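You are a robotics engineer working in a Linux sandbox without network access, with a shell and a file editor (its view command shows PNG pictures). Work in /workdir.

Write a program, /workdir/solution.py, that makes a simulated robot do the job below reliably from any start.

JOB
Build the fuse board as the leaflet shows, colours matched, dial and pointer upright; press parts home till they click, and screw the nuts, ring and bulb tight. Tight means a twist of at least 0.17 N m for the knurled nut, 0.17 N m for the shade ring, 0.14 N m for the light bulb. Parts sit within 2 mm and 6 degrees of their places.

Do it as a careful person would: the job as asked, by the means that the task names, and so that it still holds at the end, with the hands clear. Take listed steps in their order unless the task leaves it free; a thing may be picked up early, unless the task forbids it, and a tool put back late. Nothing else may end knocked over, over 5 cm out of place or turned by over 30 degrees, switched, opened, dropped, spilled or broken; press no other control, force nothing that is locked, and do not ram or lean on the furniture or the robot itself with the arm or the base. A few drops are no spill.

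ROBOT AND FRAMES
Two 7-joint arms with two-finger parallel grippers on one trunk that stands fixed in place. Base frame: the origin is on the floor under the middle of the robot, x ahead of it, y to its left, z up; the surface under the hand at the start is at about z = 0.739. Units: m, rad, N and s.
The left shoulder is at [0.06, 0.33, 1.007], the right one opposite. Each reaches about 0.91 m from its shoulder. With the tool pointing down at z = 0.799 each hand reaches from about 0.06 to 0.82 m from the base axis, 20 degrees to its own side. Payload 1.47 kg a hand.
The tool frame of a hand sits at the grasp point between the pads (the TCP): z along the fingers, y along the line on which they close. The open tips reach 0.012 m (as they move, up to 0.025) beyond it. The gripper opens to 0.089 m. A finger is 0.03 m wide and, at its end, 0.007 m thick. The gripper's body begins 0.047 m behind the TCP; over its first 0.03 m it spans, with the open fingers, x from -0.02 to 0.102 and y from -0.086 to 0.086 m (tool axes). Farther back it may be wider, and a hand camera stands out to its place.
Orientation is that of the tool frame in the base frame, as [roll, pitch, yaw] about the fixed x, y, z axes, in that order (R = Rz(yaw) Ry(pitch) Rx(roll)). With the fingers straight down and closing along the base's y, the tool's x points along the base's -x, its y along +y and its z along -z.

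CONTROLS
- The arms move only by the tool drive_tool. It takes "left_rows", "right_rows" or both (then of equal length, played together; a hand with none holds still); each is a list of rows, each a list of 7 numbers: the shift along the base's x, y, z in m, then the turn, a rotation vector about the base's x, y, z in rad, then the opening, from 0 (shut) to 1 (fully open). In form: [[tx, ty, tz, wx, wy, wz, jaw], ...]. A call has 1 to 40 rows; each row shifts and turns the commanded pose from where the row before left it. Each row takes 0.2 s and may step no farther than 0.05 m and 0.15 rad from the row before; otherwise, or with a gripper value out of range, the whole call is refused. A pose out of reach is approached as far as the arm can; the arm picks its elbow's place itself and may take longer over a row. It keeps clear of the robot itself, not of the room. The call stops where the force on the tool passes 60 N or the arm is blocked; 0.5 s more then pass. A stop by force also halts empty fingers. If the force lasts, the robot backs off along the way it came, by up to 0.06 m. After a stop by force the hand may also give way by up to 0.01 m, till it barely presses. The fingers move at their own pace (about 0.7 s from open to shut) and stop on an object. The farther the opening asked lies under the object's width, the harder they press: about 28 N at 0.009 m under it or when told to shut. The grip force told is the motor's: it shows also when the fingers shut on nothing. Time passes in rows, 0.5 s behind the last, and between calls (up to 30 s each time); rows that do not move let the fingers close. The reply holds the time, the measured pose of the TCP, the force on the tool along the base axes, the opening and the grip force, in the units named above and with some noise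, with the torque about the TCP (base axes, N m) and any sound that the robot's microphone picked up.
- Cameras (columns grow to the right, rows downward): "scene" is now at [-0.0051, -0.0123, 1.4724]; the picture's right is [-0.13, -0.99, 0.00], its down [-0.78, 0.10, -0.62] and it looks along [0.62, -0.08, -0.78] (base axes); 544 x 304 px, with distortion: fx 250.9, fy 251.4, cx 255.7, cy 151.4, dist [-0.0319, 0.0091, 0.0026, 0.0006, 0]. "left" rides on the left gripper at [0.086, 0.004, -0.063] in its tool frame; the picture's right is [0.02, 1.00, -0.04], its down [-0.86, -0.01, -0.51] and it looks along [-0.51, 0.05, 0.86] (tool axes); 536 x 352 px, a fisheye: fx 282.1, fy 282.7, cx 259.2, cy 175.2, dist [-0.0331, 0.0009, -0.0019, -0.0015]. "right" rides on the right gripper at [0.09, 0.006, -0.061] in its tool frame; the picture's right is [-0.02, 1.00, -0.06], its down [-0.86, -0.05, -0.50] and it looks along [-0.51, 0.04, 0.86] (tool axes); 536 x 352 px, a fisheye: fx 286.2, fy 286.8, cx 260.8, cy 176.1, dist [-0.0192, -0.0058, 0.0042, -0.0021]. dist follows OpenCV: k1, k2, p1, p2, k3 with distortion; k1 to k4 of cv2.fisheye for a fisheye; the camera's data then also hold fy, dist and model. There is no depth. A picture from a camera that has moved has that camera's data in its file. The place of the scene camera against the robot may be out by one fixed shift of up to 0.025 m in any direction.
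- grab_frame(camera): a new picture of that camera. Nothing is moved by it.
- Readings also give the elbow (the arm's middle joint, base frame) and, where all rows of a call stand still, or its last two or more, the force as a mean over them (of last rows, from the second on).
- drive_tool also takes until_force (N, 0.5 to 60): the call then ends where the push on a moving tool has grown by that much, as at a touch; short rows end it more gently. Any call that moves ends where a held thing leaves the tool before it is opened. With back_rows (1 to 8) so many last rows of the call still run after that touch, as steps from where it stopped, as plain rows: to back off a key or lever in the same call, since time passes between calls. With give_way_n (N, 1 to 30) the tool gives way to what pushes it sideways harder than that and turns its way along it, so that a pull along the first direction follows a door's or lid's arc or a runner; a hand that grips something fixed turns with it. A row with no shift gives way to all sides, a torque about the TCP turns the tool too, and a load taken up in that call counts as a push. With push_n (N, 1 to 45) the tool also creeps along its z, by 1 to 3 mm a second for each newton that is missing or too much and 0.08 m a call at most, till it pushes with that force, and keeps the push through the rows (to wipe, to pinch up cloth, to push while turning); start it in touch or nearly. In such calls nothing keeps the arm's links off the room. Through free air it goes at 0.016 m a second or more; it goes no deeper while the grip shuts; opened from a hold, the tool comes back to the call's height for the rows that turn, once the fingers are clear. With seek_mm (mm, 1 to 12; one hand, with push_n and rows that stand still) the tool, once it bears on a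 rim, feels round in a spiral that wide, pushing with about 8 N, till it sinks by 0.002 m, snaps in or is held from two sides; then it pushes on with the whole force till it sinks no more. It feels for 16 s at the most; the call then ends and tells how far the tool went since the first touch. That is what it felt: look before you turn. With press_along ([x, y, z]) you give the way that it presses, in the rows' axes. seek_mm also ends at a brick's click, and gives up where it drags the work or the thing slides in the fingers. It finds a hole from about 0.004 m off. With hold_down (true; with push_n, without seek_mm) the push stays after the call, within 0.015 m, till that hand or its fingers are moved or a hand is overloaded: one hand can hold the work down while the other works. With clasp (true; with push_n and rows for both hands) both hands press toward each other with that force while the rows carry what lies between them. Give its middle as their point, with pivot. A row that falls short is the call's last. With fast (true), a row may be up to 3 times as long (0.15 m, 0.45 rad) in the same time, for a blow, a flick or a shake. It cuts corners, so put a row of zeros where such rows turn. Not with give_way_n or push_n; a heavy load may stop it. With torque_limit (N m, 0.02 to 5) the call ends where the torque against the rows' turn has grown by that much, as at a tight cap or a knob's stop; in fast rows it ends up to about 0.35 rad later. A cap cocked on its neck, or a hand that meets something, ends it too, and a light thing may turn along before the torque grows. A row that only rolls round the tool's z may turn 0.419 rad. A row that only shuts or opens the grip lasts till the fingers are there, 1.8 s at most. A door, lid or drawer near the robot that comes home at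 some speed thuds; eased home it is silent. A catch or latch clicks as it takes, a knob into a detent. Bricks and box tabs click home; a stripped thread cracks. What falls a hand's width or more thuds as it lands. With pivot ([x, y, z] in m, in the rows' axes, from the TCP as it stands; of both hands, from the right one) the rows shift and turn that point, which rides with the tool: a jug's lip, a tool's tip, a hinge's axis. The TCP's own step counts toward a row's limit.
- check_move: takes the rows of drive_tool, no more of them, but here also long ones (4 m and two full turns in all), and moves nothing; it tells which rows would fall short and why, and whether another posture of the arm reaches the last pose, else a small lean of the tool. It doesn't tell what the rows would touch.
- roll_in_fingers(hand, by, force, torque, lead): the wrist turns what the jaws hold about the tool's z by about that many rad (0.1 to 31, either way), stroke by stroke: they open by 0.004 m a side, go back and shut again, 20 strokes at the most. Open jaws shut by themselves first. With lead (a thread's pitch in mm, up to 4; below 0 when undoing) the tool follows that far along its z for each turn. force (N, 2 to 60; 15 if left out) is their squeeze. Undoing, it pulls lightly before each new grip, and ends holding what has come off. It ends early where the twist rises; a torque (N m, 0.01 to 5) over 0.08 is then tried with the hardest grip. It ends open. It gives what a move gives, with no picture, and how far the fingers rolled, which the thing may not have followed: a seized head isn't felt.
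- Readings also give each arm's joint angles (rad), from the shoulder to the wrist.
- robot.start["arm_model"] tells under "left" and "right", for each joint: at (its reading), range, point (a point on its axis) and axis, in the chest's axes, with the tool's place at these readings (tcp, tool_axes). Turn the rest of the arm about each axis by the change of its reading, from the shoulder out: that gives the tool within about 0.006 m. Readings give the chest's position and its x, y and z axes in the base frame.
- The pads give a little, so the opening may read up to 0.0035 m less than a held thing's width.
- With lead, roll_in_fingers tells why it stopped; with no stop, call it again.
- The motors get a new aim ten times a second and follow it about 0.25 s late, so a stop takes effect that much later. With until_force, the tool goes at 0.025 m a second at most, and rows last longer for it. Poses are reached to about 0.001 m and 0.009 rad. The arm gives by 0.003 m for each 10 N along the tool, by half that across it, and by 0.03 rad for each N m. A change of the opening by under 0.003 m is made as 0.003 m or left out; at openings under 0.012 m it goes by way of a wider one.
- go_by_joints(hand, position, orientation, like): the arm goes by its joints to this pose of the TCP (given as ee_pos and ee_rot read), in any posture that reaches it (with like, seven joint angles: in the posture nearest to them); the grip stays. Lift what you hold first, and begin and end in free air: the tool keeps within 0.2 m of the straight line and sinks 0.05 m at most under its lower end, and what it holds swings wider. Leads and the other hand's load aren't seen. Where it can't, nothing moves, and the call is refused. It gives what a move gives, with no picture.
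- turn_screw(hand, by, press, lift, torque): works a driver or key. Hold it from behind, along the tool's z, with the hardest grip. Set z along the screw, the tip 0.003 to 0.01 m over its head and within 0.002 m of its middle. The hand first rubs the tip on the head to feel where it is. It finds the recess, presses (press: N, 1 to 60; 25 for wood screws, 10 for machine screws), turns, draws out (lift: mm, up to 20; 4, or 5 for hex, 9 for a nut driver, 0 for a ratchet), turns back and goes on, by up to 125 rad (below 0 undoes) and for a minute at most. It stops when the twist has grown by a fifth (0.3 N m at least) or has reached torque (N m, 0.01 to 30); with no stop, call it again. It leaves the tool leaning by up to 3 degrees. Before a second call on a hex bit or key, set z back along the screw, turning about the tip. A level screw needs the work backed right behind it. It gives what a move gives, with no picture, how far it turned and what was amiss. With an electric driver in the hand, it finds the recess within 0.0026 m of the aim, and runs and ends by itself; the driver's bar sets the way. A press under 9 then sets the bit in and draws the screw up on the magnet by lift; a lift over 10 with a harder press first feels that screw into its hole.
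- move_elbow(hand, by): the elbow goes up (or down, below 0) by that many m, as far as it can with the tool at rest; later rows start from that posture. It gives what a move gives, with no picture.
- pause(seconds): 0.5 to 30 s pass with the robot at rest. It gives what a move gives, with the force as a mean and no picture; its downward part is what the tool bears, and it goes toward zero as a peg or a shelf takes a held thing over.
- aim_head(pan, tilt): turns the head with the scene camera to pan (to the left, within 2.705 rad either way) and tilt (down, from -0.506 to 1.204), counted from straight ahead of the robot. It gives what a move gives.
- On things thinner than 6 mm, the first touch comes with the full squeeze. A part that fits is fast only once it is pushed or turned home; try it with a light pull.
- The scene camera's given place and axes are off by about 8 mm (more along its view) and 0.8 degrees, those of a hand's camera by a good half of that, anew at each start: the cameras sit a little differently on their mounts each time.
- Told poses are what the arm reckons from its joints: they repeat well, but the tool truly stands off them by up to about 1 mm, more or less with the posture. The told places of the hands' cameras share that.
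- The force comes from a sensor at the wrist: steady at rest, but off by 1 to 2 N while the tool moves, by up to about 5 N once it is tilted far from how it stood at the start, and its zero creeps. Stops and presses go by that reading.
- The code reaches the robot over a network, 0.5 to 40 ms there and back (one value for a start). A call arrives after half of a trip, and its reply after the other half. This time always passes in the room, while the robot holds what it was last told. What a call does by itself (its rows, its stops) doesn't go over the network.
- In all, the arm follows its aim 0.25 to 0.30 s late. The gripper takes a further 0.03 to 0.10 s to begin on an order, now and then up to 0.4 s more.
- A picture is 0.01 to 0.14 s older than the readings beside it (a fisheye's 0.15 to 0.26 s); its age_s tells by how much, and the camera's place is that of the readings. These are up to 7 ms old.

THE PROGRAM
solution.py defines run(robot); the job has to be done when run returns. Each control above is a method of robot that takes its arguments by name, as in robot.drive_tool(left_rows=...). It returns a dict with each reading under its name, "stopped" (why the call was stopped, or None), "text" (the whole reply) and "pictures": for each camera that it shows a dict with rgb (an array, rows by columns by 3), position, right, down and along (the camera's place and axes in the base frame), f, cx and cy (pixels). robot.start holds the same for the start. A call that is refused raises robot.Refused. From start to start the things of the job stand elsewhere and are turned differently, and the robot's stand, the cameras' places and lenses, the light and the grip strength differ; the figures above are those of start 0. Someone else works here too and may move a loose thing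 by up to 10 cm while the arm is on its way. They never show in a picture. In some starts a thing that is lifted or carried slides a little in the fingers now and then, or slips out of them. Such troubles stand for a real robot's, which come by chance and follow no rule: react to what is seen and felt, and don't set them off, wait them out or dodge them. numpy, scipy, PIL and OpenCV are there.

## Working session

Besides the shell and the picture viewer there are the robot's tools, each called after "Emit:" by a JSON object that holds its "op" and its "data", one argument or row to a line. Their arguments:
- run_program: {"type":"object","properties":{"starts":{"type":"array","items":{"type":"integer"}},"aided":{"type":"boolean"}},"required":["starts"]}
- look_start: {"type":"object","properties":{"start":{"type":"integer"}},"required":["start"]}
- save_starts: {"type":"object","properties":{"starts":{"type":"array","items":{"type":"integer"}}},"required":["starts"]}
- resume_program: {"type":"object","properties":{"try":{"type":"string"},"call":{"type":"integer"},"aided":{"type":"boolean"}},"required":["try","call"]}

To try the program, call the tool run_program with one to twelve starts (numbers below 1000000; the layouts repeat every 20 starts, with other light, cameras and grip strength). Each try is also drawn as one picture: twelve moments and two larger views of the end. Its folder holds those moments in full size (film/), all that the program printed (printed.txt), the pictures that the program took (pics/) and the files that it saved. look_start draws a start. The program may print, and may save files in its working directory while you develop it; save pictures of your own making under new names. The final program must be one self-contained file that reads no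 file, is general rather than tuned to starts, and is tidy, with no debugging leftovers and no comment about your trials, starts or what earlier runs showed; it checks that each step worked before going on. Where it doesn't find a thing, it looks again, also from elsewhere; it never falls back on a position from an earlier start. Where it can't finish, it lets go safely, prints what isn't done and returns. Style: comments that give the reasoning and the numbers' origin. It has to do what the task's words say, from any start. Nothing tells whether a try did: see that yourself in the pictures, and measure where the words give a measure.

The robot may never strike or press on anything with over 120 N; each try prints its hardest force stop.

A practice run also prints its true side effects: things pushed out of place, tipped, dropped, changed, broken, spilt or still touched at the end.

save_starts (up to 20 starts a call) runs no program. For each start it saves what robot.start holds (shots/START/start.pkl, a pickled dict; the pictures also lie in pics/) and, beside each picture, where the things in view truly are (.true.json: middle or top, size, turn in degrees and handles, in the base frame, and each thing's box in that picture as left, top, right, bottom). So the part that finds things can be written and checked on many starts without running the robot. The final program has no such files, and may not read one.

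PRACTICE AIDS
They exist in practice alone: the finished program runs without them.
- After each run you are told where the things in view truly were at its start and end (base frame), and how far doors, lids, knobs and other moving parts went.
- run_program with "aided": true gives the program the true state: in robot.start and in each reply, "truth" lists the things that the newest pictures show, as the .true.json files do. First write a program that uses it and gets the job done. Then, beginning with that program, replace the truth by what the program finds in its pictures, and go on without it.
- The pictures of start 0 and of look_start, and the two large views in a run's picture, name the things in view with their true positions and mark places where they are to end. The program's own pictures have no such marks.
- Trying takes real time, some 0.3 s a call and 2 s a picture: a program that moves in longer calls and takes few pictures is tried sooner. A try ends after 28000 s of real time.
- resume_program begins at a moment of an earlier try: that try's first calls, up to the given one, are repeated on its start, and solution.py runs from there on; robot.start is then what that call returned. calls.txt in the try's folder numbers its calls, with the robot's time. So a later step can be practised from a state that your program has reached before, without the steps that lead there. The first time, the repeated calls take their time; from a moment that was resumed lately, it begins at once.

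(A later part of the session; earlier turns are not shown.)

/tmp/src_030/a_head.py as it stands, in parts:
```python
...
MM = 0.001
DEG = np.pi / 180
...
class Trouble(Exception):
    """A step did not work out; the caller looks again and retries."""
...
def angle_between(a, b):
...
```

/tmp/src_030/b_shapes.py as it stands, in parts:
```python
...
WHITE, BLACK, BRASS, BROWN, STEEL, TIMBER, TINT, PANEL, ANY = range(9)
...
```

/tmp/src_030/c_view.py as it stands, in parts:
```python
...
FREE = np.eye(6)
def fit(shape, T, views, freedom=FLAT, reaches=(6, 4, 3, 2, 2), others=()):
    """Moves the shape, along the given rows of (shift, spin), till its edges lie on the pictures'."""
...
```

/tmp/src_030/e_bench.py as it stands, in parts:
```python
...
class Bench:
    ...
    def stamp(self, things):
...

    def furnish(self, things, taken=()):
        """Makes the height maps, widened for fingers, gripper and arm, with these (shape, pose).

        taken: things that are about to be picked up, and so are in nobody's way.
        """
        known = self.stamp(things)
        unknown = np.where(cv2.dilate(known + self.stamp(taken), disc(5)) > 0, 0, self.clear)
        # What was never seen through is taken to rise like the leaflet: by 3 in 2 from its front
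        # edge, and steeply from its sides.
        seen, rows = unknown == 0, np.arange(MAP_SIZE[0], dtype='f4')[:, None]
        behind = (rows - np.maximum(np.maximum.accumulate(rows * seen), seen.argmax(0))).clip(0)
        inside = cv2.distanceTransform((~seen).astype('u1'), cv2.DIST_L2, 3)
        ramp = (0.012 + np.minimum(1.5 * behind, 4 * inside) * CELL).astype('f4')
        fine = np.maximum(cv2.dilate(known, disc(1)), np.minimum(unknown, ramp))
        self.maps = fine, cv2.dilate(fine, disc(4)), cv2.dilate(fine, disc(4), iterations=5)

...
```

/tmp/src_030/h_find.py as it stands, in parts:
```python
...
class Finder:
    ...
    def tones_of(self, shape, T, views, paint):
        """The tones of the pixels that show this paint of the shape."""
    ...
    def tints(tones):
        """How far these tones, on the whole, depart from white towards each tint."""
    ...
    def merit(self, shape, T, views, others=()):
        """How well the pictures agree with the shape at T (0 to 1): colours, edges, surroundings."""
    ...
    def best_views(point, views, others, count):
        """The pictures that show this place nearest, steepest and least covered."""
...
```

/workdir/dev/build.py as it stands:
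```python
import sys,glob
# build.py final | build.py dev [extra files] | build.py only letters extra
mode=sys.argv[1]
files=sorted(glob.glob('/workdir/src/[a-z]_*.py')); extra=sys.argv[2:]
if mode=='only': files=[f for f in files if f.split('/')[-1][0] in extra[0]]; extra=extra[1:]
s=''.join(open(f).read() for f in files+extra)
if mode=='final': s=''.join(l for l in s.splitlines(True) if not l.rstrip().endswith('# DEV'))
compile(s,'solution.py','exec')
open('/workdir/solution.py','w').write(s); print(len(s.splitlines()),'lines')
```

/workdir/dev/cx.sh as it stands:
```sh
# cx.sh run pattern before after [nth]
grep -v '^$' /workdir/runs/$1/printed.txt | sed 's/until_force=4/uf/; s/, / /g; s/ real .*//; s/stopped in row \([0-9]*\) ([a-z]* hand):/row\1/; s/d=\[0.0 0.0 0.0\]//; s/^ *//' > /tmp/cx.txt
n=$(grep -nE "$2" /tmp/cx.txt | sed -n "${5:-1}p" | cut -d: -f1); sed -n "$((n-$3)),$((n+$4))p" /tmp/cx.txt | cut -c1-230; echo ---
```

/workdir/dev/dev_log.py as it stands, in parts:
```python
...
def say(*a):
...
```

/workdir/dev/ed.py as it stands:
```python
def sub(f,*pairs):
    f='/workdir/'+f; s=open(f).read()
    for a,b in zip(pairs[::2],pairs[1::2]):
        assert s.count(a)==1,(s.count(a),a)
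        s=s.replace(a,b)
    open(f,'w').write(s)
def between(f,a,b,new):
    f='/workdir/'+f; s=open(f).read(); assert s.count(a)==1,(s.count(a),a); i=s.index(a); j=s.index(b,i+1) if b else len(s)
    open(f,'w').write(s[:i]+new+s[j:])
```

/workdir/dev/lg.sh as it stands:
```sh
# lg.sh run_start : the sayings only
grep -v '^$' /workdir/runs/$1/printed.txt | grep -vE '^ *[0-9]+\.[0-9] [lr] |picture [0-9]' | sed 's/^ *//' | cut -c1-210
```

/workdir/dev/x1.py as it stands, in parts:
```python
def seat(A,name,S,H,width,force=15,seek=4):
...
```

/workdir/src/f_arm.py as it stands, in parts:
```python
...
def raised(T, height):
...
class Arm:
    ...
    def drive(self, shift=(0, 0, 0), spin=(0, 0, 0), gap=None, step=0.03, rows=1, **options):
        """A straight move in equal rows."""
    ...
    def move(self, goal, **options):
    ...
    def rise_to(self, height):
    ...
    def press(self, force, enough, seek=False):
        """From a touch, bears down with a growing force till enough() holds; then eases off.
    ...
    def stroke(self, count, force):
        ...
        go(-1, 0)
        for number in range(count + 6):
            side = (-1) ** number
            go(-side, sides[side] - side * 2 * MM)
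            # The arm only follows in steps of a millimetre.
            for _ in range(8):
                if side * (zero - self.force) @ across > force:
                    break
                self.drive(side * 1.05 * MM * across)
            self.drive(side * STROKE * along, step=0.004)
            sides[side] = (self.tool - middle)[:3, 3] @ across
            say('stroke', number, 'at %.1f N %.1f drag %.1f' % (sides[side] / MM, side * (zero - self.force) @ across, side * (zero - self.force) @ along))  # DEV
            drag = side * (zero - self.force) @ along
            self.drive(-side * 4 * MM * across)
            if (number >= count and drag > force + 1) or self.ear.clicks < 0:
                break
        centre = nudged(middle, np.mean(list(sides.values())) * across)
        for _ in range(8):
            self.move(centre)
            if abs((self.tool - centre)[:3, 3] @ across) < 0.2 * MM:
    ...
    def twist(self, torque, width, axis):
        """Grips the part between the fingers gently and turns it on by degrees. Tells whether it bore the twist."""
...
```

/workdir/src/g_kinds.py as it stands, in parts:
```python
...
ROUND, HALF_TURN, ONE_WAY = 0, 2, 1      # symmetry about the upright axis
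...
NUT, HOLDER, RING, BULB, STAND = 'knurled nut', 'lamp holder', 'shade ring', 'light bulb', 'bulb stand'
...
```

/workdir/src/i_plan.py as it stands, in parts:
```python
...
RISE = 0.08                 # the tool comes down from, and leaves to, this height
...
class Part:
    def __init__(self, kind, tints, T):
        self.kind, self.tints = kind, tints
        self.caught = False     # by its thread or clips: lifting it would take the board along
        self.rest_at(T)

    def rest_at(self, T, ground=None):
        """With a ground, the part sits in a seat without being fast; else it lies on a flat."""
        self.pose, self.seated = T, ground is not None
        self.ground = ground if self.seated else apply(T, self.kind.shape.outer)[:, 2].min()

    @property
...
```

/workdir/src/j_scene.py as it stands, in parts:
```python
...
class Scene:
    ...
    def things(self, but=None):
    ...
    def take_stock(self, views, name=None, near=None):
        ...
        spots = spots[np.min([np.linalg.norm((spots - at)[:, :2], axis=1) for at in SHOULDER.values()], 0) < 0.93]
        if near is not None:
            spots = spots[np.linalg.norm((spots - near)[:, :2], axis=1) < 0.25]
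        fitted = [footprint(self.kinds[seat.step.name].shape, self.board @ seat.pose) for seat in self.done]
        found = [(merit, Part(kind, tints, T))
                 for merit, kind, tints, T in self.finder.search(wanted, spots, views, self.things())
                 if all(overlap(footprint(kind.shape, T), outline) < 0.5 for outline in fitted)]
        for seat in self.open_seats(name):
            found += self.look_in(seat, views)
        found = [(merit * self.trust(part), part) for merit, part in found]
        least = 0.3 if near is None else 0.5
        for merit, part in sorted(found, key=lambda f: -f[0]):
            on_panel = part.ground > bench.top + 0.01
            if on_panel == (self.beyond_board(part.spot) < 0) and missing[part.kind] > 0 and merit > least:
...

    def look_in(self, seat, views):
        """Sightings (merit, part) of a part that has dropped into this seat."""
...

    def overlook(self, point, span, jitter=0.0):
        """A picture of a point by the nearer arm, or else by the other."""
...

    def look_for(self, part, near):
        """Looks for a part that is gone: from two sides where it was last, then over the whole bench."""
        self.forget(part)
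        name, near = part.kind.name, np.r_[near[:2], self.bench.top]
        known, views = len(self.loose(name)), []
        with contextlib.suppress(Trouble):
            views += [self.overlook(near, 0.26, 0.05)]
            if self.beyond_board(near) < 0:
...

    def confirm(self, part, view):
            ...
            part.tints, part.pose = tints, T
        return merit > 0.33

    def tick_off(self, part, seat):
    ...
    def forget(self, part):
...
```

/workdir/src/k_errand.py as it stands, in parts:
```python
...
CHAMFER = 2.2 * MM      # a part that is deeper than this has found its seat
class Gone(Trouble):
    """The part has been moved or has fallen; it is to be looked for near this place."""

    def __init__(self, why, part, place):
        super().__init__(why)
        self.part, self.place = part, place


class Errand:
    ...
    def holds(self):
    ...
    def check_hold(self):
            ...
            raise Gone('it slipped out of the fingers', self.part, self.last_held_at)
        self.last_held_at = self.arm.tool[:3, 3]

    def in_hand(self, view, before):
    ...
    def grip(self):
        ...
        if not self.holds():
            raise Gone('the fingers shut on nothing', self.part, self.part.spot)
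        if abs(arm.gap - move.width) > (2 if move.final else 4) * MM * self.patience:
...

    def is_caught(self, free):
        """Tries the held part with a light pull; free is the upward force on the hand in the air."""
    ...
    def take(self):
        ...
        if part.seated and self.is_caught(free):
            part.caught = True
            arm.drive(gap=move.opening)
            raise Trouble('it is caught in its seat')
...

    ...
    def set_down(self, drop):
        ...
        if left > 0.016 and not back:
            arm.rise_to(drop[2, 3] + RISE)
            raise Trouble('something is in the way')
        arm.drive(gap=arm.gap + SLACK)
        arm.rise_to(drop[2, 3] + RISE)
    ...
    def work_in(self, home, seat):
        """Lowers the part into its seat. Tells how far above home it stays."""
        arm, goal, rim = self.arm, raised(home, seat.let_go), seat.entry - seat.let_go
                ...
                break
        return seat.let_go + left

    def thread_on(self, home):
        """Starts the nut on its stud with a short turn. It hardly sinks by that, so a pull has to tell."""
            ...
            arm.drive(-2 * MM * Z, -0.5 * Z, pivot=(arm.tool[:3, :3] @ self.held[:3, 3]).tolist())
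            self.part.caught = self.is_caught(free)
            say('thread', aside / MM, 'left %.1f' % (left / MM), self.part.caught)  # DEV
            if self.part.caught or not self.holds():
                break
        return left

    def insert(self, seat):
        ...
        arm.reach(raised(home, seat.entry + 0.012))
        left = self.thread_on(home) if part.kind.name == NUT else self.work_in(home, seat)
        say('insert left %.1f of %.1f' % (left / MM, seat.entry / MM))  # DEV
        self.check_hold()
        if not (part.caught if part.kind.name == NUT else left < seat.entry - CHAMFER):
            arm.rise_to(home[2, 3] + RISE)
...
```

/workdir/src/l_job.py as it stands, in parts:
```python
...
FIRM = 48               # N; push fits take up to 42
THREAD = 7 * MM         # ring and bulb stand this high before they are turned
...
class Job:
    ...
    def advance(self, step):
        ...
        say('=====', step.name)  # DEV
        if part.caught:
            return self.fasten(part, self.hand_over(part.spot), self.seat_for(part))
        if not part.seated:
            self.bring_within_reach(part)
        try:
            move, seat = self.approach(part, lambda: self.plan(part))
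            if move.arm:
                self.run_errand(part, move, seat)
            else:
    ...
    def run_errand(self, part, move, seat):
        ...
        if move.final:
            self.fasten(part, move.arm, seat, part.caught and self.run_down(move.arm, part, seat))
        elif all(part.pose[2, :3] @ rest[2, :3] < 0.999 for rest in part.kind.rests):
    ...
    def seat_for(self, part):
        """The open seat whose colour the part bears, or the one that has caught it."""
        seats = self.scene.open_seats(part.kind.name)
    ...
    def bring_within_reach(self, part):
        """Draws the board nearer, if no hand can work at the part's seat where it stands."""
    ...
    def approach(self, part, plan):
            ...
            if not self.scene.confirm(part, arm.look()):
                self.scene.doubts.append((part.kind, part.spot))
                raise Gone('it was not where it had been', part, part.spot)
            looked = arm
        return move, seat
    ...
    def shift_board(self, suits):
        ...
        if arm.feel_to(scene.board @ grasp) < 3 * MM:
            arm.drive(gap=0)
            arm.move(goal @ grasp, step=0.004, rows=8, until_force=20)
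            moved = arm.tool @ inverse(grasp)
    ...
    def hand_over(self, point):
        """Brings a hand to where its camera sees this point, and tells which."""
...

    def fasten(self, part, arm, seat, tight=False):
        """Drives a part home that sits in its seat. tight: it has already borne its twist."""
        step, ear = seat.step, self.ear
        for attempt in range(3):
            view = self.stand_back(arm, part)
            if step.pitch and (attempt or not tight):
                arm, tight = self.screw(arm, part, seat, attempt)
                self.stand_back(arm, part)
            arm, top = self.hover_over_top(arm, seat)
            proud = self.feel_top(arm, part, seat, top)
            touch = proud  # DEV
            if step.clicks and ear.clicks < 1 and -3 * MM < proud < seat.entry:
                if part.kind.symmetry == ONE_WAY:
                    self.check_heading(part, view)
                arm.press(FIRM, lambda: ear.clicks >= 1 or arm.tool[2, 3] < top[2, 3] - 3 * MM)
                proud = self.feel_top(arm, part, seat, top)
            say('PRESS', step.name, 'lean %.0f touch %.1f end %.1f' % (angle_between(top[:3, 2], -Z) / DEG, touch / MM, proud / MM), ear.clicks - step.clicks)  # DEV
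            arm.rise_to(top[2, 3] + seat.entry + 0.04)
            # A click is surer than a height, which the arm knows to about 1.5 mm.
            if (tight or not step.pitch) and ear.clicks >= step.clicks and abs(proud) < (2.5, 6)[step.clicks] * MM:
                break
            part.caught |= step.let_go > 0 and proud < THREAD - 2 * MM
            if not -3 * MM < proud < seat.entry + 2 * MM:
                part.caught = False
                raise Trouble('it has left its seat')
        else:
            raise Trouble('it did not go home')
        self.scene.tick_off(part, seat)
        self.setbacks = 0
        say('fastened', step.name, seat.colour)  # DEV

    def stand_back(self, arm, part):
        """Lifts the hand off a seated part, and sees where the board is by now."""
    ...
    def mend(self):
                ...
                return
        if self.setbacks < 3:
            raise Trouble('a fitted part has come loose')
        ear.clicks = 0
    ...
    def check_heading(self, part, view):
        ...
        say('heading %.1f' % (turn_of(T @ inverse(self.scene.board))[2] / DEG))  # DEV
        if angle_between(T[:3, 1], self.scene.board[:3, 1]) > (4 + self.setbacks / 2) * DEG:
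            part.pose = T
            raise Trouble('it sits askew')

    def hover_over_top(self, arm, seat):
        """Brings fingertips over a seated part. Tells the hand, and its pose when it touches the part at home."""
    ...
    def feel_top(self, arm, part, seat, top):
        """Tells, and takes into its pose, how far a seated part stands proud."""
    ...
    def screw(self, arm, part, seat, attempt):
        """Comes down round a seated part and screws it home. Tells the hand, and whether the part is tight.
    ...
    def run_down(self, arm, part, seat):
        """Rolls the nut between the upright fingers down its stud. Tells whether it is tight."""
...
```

View /workdir/v/a.png

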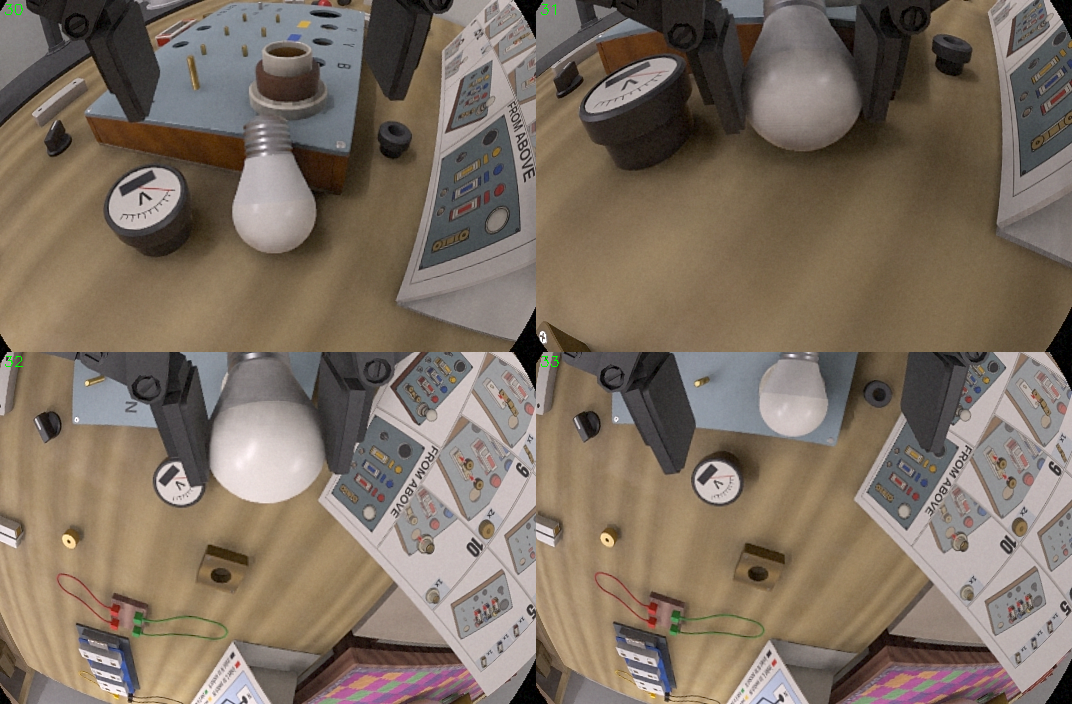

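```bash
cd /workdir/dev && python3 - <<'EOF'
from ed import *
between('src/l_job.py','    def fasten(self','    def stand_back','''    def fasten(self, part, arm, seat, tight=False):
        """Drives a part home that sits in its seat. tight: it has already borne its twist."""
        step, ear = seat.step, self.ear
        for attempt in range(4):
            view = self.stand_back(arm, part)
            arm, top = self.hover_over_top(arm, seat)
            proud = self.feel_top(arm, part, seat, top)
            touch = proud  # DEV
            if step.clicks and ear.clicks < 1 and -3 * MM < proud < seat.entry:
                if part.kind.symmetry == ONE_WAY:
                    self.check_heading(part, view)
                arm.press(FIRM, lambda: ear.clicks >= 1 or arm.tool[2, 3] < top[2, 3] - 3 * MM)
                proud = self.feel_top(arm, part, seat, top)
            say('PRESS', step.name, 'lean %.0f touch %.1f end %.1f' % (angle_between(top[:3, 2], -Z) / DEG, touch / MM, proud / MM), ear.clicks - step.clicks)  # DEV
            arm.rise_to(top[2, 3] + seat.entry + 0.04)
            # A click is surer than a height, which the arm knows to about 1.5 mm.
            if (tight or not step.pitch) and ear.clicks >= step.clicks and abs(proud) < (2.5, 6)[step.clicks] * MM:
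                break
            if not -3 * MM < proud < (seat.let_go or seat.entry + 2 * MM):
                part.caught = False
                raise Trouble('it is not in its seat')
            if attempt == 3:
                raise Trouble('it did not go home')
            part.caught |= step.let_go > 0 and proud < THREAD - 2 * MM
            if step.pitch:
                arm, tight = self.screw(arm, part, seat, attempt)
                part.caught |= tight or ear.clicks < 0
        self.scene.tick_off(part, seat)
        self.setbacks = 0
        say('fastened', step.name, seat.colour)  # DEV

''')
sub('src/l_job.py',"""                arm.drive(gap=0)
                arm.press(FIRM, lambda: ear.clicks >= 0""","""                if self.setbacks % 2 == 0:
                    arm.drive(gap=0)
                arm.press(FIRM, lambda: ear.clicks >= 0""",
"        if self.setbacks < 3:\n","        if self.setbacks < 6:\n")
sub('src/f_arm.py',"""                self.drive(side * 1.05 * MM * across)
""","""                self.drive(side * 1.05 * MM * across)
            else:
                break
""")
sub('src/k_errand.py',"""            arm.rise_to(drop[2, 3] + RISE)
            raise Trouble('something is in the way')""","""            arm.rise_to(drop[2, 3] + RISE)
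            self.scene.bench.block([(self.shape, drop @ self.move.held)], left)
            raise Trouble('something is in the way')""")
sub('src/e_bench.py',"""    def furnish(self""","""    def block(self, things, height):
        self.clear[self.stamp(things) > 0] = height

    def furnish(self""")
EOF
cd .. && python3 dev/build.py dev dev/dev_log.py dev/only.py
```

```text
2590 lines
```

Emit:
{"op": "resume_program", "data": {
  "try": "038_start49",
  "call": 283,
  "aided": true
}}

```text
start 49: the program ran to its end; ended at 1214 s after 611 calls; force stops 0; side effects: none; picture: runs/039_start49/film.png
truly, at the start (base frame, m): fuse board middle [0.61, 0.04, 0.777], turned -93.0 degrees; neutral block middle [0.412, -0.321, 0.75], turned 94.0 degrees; brass link middle [0.337, -0.179, 0.747], turned -33.0 degrees; blue-marked fuse base middle [0.662, 0.3, 0.755], turned 161.0 degrees; blue-marked fuse carrier middle [0.429, 0.261, 0.754], turned -21.0 degrees; pilot lamp middle [0.579, 0.519, 0.755], turned -46.0 degrees; yellow-marked fuse base middle [0.52, 0.29, 0.755], turned -32.0 degrees; yellow-marked fuse carrier middle [0.858, -0.371, 0.754], turned 69.0 degrees; pilot lamp middle [0.722, 0.261, 0.755], turned -12.0 degrees; red-marked fuse base middle [0.511, 0.464, 0.755], turned -9.0 degrees; red-marked fuse carrier middle [0.393, 0.08, 0.754], turned 86.0 degrees; pilot lamp middle [0.697, 0.449, 0.755], turned -142.0 degrees; voltmeter middle [0.625, -0.224, 0.758], turned -101.0 degrees; selector knob middle [0.645, -0.425, 0.752], turned -174.0 degrees; cable bush middle [0.39, -0.03, 0.752], turned -1.0 degrees; cable bush middle [0.746, -0.17, 0.752], turned 139.0 degrees
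truly, at the end (base frame, m): fuse board middle [0.554, 0.047, 0.777], turned -101.0 degrees; neutral block middle [0.412, -0.321, 0.75], turned 94.0 degrees; brass link middle [0.337, -0.179, 0.747], turned -33.0 degrees; blue-marked fuse base middle [0.662, 0.3, 0.755], turned 161.0 degrees; blue-marked fuse carrier middle [0.429, 0.261, 0.754], turned -21.0 degrees; yellow-marked fuse base middle [0.52, 0.29, 0.755], turned -32.0 degrees; yellow-marked fuse carrier middle [0.858, -0.371, 0.754], turned 69.0 degrees; pilot lamp middle [0.722, 0.261, 0.755], turned -12.0 degrees; red-marked fuse base middle [0.511, 0.464, 0.755], turned -9.0 degrees; red-marked fuse carrier middle [0.393, 0.08, 0.754], turned 86.0 degrees; pilot lamp middle [0.697, 0.449, 0.755], turned -142.0 degrees; voltmeter middle [0.625, -0.224, 0.758], turned -101.0 degrees; selector knob middle [0.645, -0.425, 0.752], turned -174.0 degrees; cable bush middle [0.39, -0.03, 0.752], turned -1.0 degrees; cable bush middle [0.746, -0.17, 0.752], turned 139.0 degrees; knurled nut middle [0.572, -0.282, 0.75], turned 7.0 degrees
```

```bash
cd /workdir; bash dev/lg.sh 039_start49 | grep -E "STATE|SWEEP|MEND|FORCED|trying|PRESS|fastened|Stopped|Not done|built|Trace|Error|REFUSED|line " | cut -c1-120;  bash dev/cx.sh 039_start49 "MEND" 0 20 1 | tail -15
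```

```text
MEND lamp holder
shade ring: a fitted part has come loose; trying again
MEND lamp holder
shade ring: it was not where it had been; trying again
shade ring: no grip suited it; trying again
shade ring: it was not where it had been; trying again
shade ring: it was not where it had been; trying again
shade ring: it was not where it had been; trying again
shade ring: it was not where it had been; trying again
shade ring: no grip suited it; trying again
shade ring: it was not where it had been; trying again
shade ring: it was not where it had been; trying again
shade ring: it was not where it had been; trying again
shade ring: it was not where it had been; trying again
shade ring: it was not where it had been; trying again
shade ring: it was not where it had been; trying again
Stopped: the shade ring could not be fitted
363.2 r drive  [652.8 -95.1 823.6] F [3.2 -0.3 2.7] g46.2 
363.9 r drive uf d=[-0.6 0.4 -2.7] [652.7 -95.0 822.4] F [3.5 -1.1 5.1] g46.2 
365.0 r drive uf d=[-0.5 0.3 -9.5] [652.5 -95.3 821.1] F [3.4 -1.0 3.0] g46.2 row3 FORCE
366.6 r drive  [652.2 -95.7 821.3] F [4.9 -1.0 2.4] g44.9 
367.6 r drive d=[-2.5 -1.0 -6.0] [652.0 -95.8 821.1] F [5.2 -1.6 9.2] g44.9 
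368.5 r drive d=[-2.4 -1.3 -6.0] [651.6 -96.0 821.0] F [5.3 -1.0 16.3] g44.9 
369.5 r drive d=[-2.3 -1.0 -6.0] [651.4 -96.3 820.5] F [6.3 -0.3 22.3] g44.9 
370.5 r drive d=[-1.8 -0.6 -6.0] [651.2 -96.3 820.3] F [6.6 -0.7 29.4] g44.9 
371.5 r drive d=[-1.7 -0.8 -6.0] [651.0 -96.4 820.1] F [7.1 -0.1 36.1] g44.9 
372.7 r drive d=[-4.0 -1.7 -12.2] [651.1 -96.3 820.5] F [1.0 -0.9 7.1] g44.9 row1 the arm was blocked
373.7 r drive d=[-0.5 0.5 2.6] [651.0 -96.3 820.7] F [3.0 0.2 2.3] g44.9 
374.6 r drive  [651.0 -96.2 821.9] F [2.6 1.2 2.2] g69.4 
376.4 r drive d=[0.0 0.0 105.0] [650.1 -96.1 926.4] F [2.4 1.2 2.2] g69.4 
377.4 r drive  [650.1 -96.1 926.5] F [2.5 1.2 2.2] g88.7 
---
```

```bash
cd /workdir && bash dev/cx.sh 039_start49 "MEND" 0 19 2 | tail -13 | cut -c1-120; bash dev/lg.sh 039_start49 | sed -n '/MEND/,$p' | grep -E "confirm|found|trying|board|SHIFT" | cut -c1-150 | head -24
```

```text
393.7 r drive uf d=[0.2 0.9 -3.1] [651.9 -94.7 821.9] F [3.0 -0.3 3.8] g46.2 
395.0 r drive uf d=[-0.1 0.5 -9.0] [652.1 -94.5 820.9] F [2.8 0.3 3.4] g46.2 row4 FORCE
396.1 r drive d=[-2.5 -1.0 -6.0] [651.6 -94.9 820.7] F [5.3 0.5 9.0] g46.2 
397.0 r drive d=[-1.3 -0.9 -6.0] [651.2 -94.9 820.5] F [3.5 -0.5 16.6] g46.2 
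398.0 r drive d=[-2.2 -1.4 -6.0] [650.9 -95.1 820.3] F [4.2 0.7 22.9] g46.2 
399.0 r drive d=[-1.8 -0.8 -6.0] [650.8 -95.3 820.0] F [5.1 0.5 27.8] g46.2 
400.0 r drive d=[-1.4 -0.9 -6.0] [650.6 -95.3 819.7] F [3.6 0.6 35.5] g46.9 
401.8 r drive d=[-3.8 -2.1 -14.3] [650.6 -95.9 818.3] F [1.5 0.0 4.5] g46.2 row1 the arm was blocked heard: snap
403.2 r drive  [650.4 -95.8 818.2] F [2.6 1.4 2.3] g70.0 
405.0 r drive d=[0.0 0.0 108.7] [650.7 -96.5 925.5] F [2.5 1.2 2.3] g70.0 
406.0 r drive  [650.8 -96.4 925.8] F [2.5 1.2 2.2] g88.7 
406.7 r drive  [650.8 -96.4 925.8] F [2.6 1.2 2.2] g88.7 
---
board moved [ 1.  -0.5] -0.09 agree 0.81
shade ring: a fitted part has come loose; trying again
board moved [-1.2  1. ] 0.04 agree 0.80
board moved [ 1.3 -1.2] -0.06 agree 0.82
confirm shade ring 0.33 [0.46 0.38 0.64] rivals [] moved [1.  0.2] 
board moved [-1.2  1. ] 0.09 agree 0.82
board found again [0.6059 0.0433]
found light bulb [ 0.5209 -0.209   0.7403] 0.74 tilt 78
found bulb stand [ 0.7228 -0.3311  0.7403] 0.57 tilt 0
found shade ring [0.7314 0.0735 0.7403] 0.33 tilt 90
shade ring: it was not where it had been; trying again
board found again [0.6052 0.044 ]
found light bulb [ 0.5203 -0.2098  0.7403] 0.73 tilt 78
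found bulb stand [ 0.7234 -0.3302  0.7403] 0.57 tilt 0
found shade ring [ 0.7229 -0.0635  0.7403] 0.43 tilt 90
confirm shade ring 0.41 [0.52 0.34 0.94] rivals [('0.48', 90)] moved [-13.7  22.2] 
confirm shade ring 0.33 [0.37 0.3  0.99] rivals [('0.38', 90)] moved [  3.7 -29.3] 
SHIFT BOARD [-0.02  0.  ] -6.999999999999999
board moved [ 0.7 -2. ] -0.08 agree 0.73
board moved [-2.9  1.4] 0.95 agree 0.71
shade ring: no grip suited it; trying again
confirm shade ring 0.06 [0.01 0.11 0.88] rivals [('0.17', 90)] moved [-19.9 -22.6] 
found shade ring [0.7284 0.1416 0.7403] 0.61 tilt 90
shade ring: it was not where it had been; trying again
```

```bash
cd /workdir/dev && python3 - <<'EOF'
from ed import *
sub('src/i_plan.py',"""        self.caught = False     # by its thread or clips: lifting it would take the board along
""","",
"""        self.pose, self.seated = T, ground is not None
""","""        self.pose, self.seated = T, ground is not None
        self.stays = self.seated        # else it is to be taken up
""")
sub('src/k_errand.py',
'''    """The part has been moved or has fallen; it is to be looked for near this place."""

    def __init__(self, why, part, place):
''','''    """The part is to be looked for: near the place where it has got to, or else near where it was missed."""

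    def __init__(self, why, part, place=None):
''',
"""        self.last_held_at = self.arm.tool[:3, 3]
""","""        self.last_held_at = (self.arm.tool @ self.held)[:3, 3]
""",
"raise Gone('the fingers shut on nothing', self.part, self.part.spot)","raise Gone('the fingers shut on nothing', self.part)",
"            part.caught = True\n","            part.stays = True\n",
'''        """Lowers the part into its seat. Tells how far above home it stays."""''','''        """Lowers the part into its seat. Tells whether it is in, and how far above home."""''',
"        return seat.let_go + left\n","        return left < rim - CHAMFER, seat.let_go + left\n",
"""            self.part.caught = self.is_caught(free)
            say('thread', aside / MM, 'left %.1f' % (left / MM), self.part.caught)  # DEV
            if self.part.caught or not self.holds():
                break
        return left
""","""            caught = self.is_caught(free)
            say('thread', aside / MM, 'left %.1f' % (left / MM), caught)  # DEV
            if caught or not self.holds():
                break
        return caught, left
""",
"        left = self.thread_on(home)","        is_in, left = self.thread_on(home)",
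"        if not (part.caught if part.kind.name == NUT else left < seat.entry - CHAMFER):","        if not is_in:")
sub('src/j_scene.py',
"found += self.look_in(seat, views)","found += self.look_in(seat, views, near)",
"        return merit > 0.33\n","        return merit > 0.33 or part.seated\n",
"""        self.forget(part)
        name, near = part.kind.name, np.r_[near[:2], self.bench.top]
""","""        self.forget(part)
        if near is None:
            self.doubts.append((part.kind, near := part.spot))
        name, near = part.kind.name, np.r_[near[:2], self.bench.top]
""")
between('src/j_scene.py','    def look_in','    def overlook','''    def look_in(self, seat, views, lost_at):
        """Sightings (merit, part) of a part that has dropped into this seat.

        It shows poorly there. So if it was lost right above, that is reason enough to go and feel.
        """
        kind, home, found = self.kinds[seat.step.name], self.board @ seat.pose, []
        above = lost_at is not None and np.linalg.norm((lost_at - home[:3, 3])[:2]) < 0.012
        views = self.finder.best_views(home[:3, 3] + 0.04 * Z, views, (), 2)
        for share in (0.1, 0.4, 0.7) if views else ():
            T = raised(home, share * seat.entry)
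            part = Part(kind, self.finder.tints(self.finder.tones_of(kind.shape, T, views, TINT)), T)
            part.rest_at(fit(kind.shape, T, views, FREE[2:3], others=self.things()), home[2, 3] + seat.floor)
            part.stays = above or seat.colour in (None, max(part.tints, key=part.tints.get))
            found.append((max(self.finder.merit(kind.shape, part.pose, views, self.things()) - 0.1, 0.51 * above), part))
        return found

''')
sub('src/l_job.py',
"""        if part.caught:
            return self.fasten(part, self.hand_over(part.spot), self.seat_for(part))
        if not part.seated:
            self.bring_within_reach(part)
        try:
""","""        if not part.seated:
            self.bring_within_reach(part)
        try:
            if part.stays:
                return self.fasten(part, self.hand_over(part.spot), self.seat_for(part))
""",
"part.caught and self.run_down(","part.kind.name == NUT and self.run_down(",
"or the one that has caught it.","or the one that it stays in.",
"        if part.caught:\n","        if part.stays:\n",
"""                self.scene.doubts.append((part.kind, part.spot))
                raise Gone('it was not where it had been', part, part.spot)
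            looked""","""                raise Gone('it was not where it had been', part)
            looked""",
"raise Gone('it was not where it had been', part, part.spot)","raise Gone('it was not where it had been', part)",
"""            if not -3 * MM < proud < (seat.let_go or seat.entry + 2 * MM):
                part.caught = False
                raise Trouble('it is not in its seat')
            if attempt == 3:
                raise Trouble('it did not go home')
            part.caught |= step.let_go > 0 and proud < THREAD - 2 * MM
""","""            if proud < -3 * MM:
                raise Gone('it is not in its seat', part)
            if attempt == 3 or proud > (seat.let_go or seat.entry + 2 * MM):
                # Lifted from their threads, ring and bulb would tear the holder out.
                part.stays = step.let_go > 0 and proud < THREAD - 2 * MM
                raise Trouble('it did not go home')
""",
"""                part.caught |= tight or ear.clicks < 0
""","",
"""            part.pose = T
            raise Trouble('it sits askew')""","""            part.pose, part.stays = T, False
            raise Trouble('it sits askew')""",
"if self.setbacks % 2 == 0:\n                    arm.drive(gap=0)","if self.setbacks % 2:\n                    arm.drive(gap=0)        # steadies the fingers, though the ring then takes some of the push")
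EOF
cd .. && grep -n caught src/*.py; grep -n "def feel_top" -A7 src/l_job.py; grep -n "^UPRIGHT\|^FLAT\|^FREE" src/*.py; grep -h "heading\|END voltm\|END selector" runs/030_start{22,26,24}/printed.txt
```

```text
src/k_errand.py:67:    def is_caught(self, free):
src/k_errand.py:85:        if part.seated and self.is_caught(free):
src/k_errand.py:88:            raise Trouble('it is caught in its seat')
src/k_errand.py:142:            caught = self.is_caught(free)
src/k_errand.py:143:            say('thread', aside / MM, 'left %.1f' % (left / MM), caught)  # DEV
src/k_errand.py:144:            if caught or not self.holds():
src/k_errand.py:146:        return caught, left
370:    def feel_top(self, arm, part, seat, top):
371-        """Tells, and takes into its pose, how far a seated part stands proud."""
372-        known = (part.pose - self.scene.board @ seat.pose)[2, 3]
373-        proud = arm.feel_to(raised(top, -4 * MM), known + 0.008) - 4 * MM
374-        part.rest_at(raised(part.pose, max(0, proud) - known), part.ground)
375-        return proud
376-
377-    def screw(self, arm, part, seat, attempt):
src/c_view.py:127:FLAT = np.eye(6)[[0, 1, 5]]
src/c_view.py:128:UPRIGHT = np.eye(6)[[0, 1, 2, 5]]
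src/c_view.py:129:FREE = np.eye(6)
    heading 0.7
    heading -4.4
    END voltmeter [-118.8   54.8   36.9] yaw -4.0 tilt 0
    END selector knob [-118.6  -40.    51.8] yaw 1.0 tilt 0
    heading 0.6
    heading -2.9
    END voltmeter [-118.2   55.5   37.1] yaw -4.0 tilt 0
    END selector knob [-118.9  -39.7   51.9] yaw 0.0 tilt 0
    heading -0.1
    heading -0.3
    END voltmeter [-118.4   55.1   36.4] yaw 0.0 tilt 0
    END selector knob [-117.9  -40.1   51.1] yaw 0.0 tilt 0
```

```bash
cd /workdir && for d in runs/030_start* runs/018_start*; do awk '/=====/{s=$0} s~/voltm/ && /confirm/{c=$NF} s~/voltm/ && /in hand/{h=h" "$NF} s~/voltm/ && /heading/{print "confirm",c,"hand",h,"heading",$2; h=""} /END voltm/{print "   END",$(NF-2)}' $d/printed.txt | paste -sd' '; done
```

```text
confirm -103.0/-103 hand  -103.0/-103 -79.0/-79 heading -1.0    END -1.0
confirm 115.0/115 hand  117.0/117 -73.0/-70 115.0/115 -70.0/-70 heading -4.4    END -4.0
confirm 113.0/113 hand  113.0/113 -100.0/-100 heading -0.1    END 0.0
confirm -142.0/-142 hand  -142.0/-142 -79.0/-79 heading -0.3    END 0.0
confirm 176.0/176 hand  176.0/176 -82.0/-78 heading -2.9    END -4.0
confirm -87.0/-87 hand  -87.0/-88 -96.0/-96 heading -0.1    END 0.0
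confirm 65.0/65 hand  64.0/65 -90.0/-88 heading -1.7    END -2.0
confirm 126.0/127 hand  128.0/128 -88.0/-86 126.0/126 -86.0/-85 heading -2.1    END -2.0
confirm -105.0/-104 hand  -105.0/-105 -90.0/-90 heading -0.4    END -1.0
confirm -44.0/-44 hand  -44.0/-44 2.0/3 heading -0.3    END -1.0
confirm 0.0/0 hand  0.0/0 -92.0/-91 heading 4.7 confirm -75.0/-75 hand  -75.0/-75 -92.0/-92 heading -4.8    END 1.0
   END 142.0
confirm -137.0/-138 hand  -138.0/-138 -75.0/-75 heading 0.0    END 0.0
   END -169.0
confirm 119.0/120 hand  119.0/120 -90.0/-90 heading -0.9    END 0.0
   END -7.0
```

```bash
cd /workdir && for d in runs/018_start*; do if grep -q "heading 4.7" $d/printed.txt; then echo $d; grep -E "heading|voltmeter:|PRESS volt|seated.*yaw|fastened volt" $d/printed.txt | grep -A8 -B1 "heading 4.7" | cut -c1-140; fi; done; grep -n "def draw_meter" -A14 src/b_shapes.py
```

```text
runs/018_start11
    seated TRUE-est(tool) [0.8 0.6 9.1] tilt 0 yaw -94.0/-91
    heading 4.7
voltmeter: it sits askew; trying again
voltmeter: the fingers shut on nothing; trying again
voltmeter: the fingers shut on nothing; trying again
voltmeter: the fingers shut on nothing; trying again
    seated TRUE-est(tool) [0.5 0.3 7.8] tilt 0 yaw -92.0/-92
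    heading -4.8
    PRESS voltmeter lean 0 touch 1.6 end 0.4 0
    fastened voltmeter None
210:def draw_meter():
211-    s = Shape().turned([(21.2, 0), (22.5, 1.3), (22.5, 20)], BLACK)
212-    s.turned([(27, 20), (27, 32), (25.8, 33.2)], BLACK).hole((0, 0, 33.2), 23.3, paint=WHITE)
213-    return s.label((0, -13, 33.2), (23, 9, 0), Z, BLACK)
214-
215-
216-def draw_base():
217-    s = Shape().box(32, 78, 0, 28.2, WHITE, 2.3)
218-    s.label((0, 0, 28.2), (19.6, 59.6, 0), Z, ANY)
219-    for side in (-1, 1):
220-        s.label((0, 34.2 * side, 28.2), (24, 5.8, 0), Z, TINT)
221-        s.label((0, 39 * side, 18), (24, 0, 12), side * Y, TINT)
222-        s.label((16 * side, 0, 18), (0, 25, 12), side * X, TINT)
223-    return s
224-
```

```bash
cd /workdir/dev && python3 - <<'EOF'
from ed import *
sub('src/l_job.py',"""        if angle_between(T[:3, 1], self.scene.board[:3, 1]) > (4 + self.setbacks / 2) * DEG:
""","""        # The job allows 6 degrees, and the picture tells it to about one.
        if angle_between(T[:3, 1], self.scene.board[:3, 1]) > min(5, 3.5 + self.setbacks / 5) * DEG:
""")
EOF
cd .. && python3 dev/build.py dev dev/dev_log.py; cat dev/sum.py
```

```text
2588 lines
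import sys,glob,re,collections
# sum.py RUN [starts]: troubles and the end of each try
for d in sorted(glob.glob('/workdir/runs/%s_start*'%sys.argv[1]), key=lambda d:int(d.split('start')[1].split('_')[0])):
    if len(sys.argv)>2 and d.split('start')[1] not in sys.argv[2:]: continue
    L=[l.strip() for l in open(d+'/printed.txt') if l.strip()]
    t=0; out=[]; 
    for l in L:
        m=re.match(r'(\d+)\.\d [lr] ',l)
        if m: t=int(m.group(1))
        if 'trying again' in l or l.startswith(('Stopped','Not done','The fuse','SHIFT','REFUSED','Traceback','PUSHED','board found again')) or re.match(r'\w*Error',l):
            s=l.replace('; trying again','').replace('it ','')[:14 if l.startswith('REFUSED') else 11 if l.startswith('board f') else 60]
            if out and out[-1][1]==s: out[-1][2]+=1
            else: out.append([t,s,1])
        if m and 'heard' in l and ('pop' in l or 'thud' in l or 'crack' in l): out.append([t,l[l.index('heard')+7:][:28],1])
    print('##',d.split('/')[-1],'; '.join('%d %s%s'%(a,b,' x%d'%c if c>1 else '') for a,b,c in out))
```

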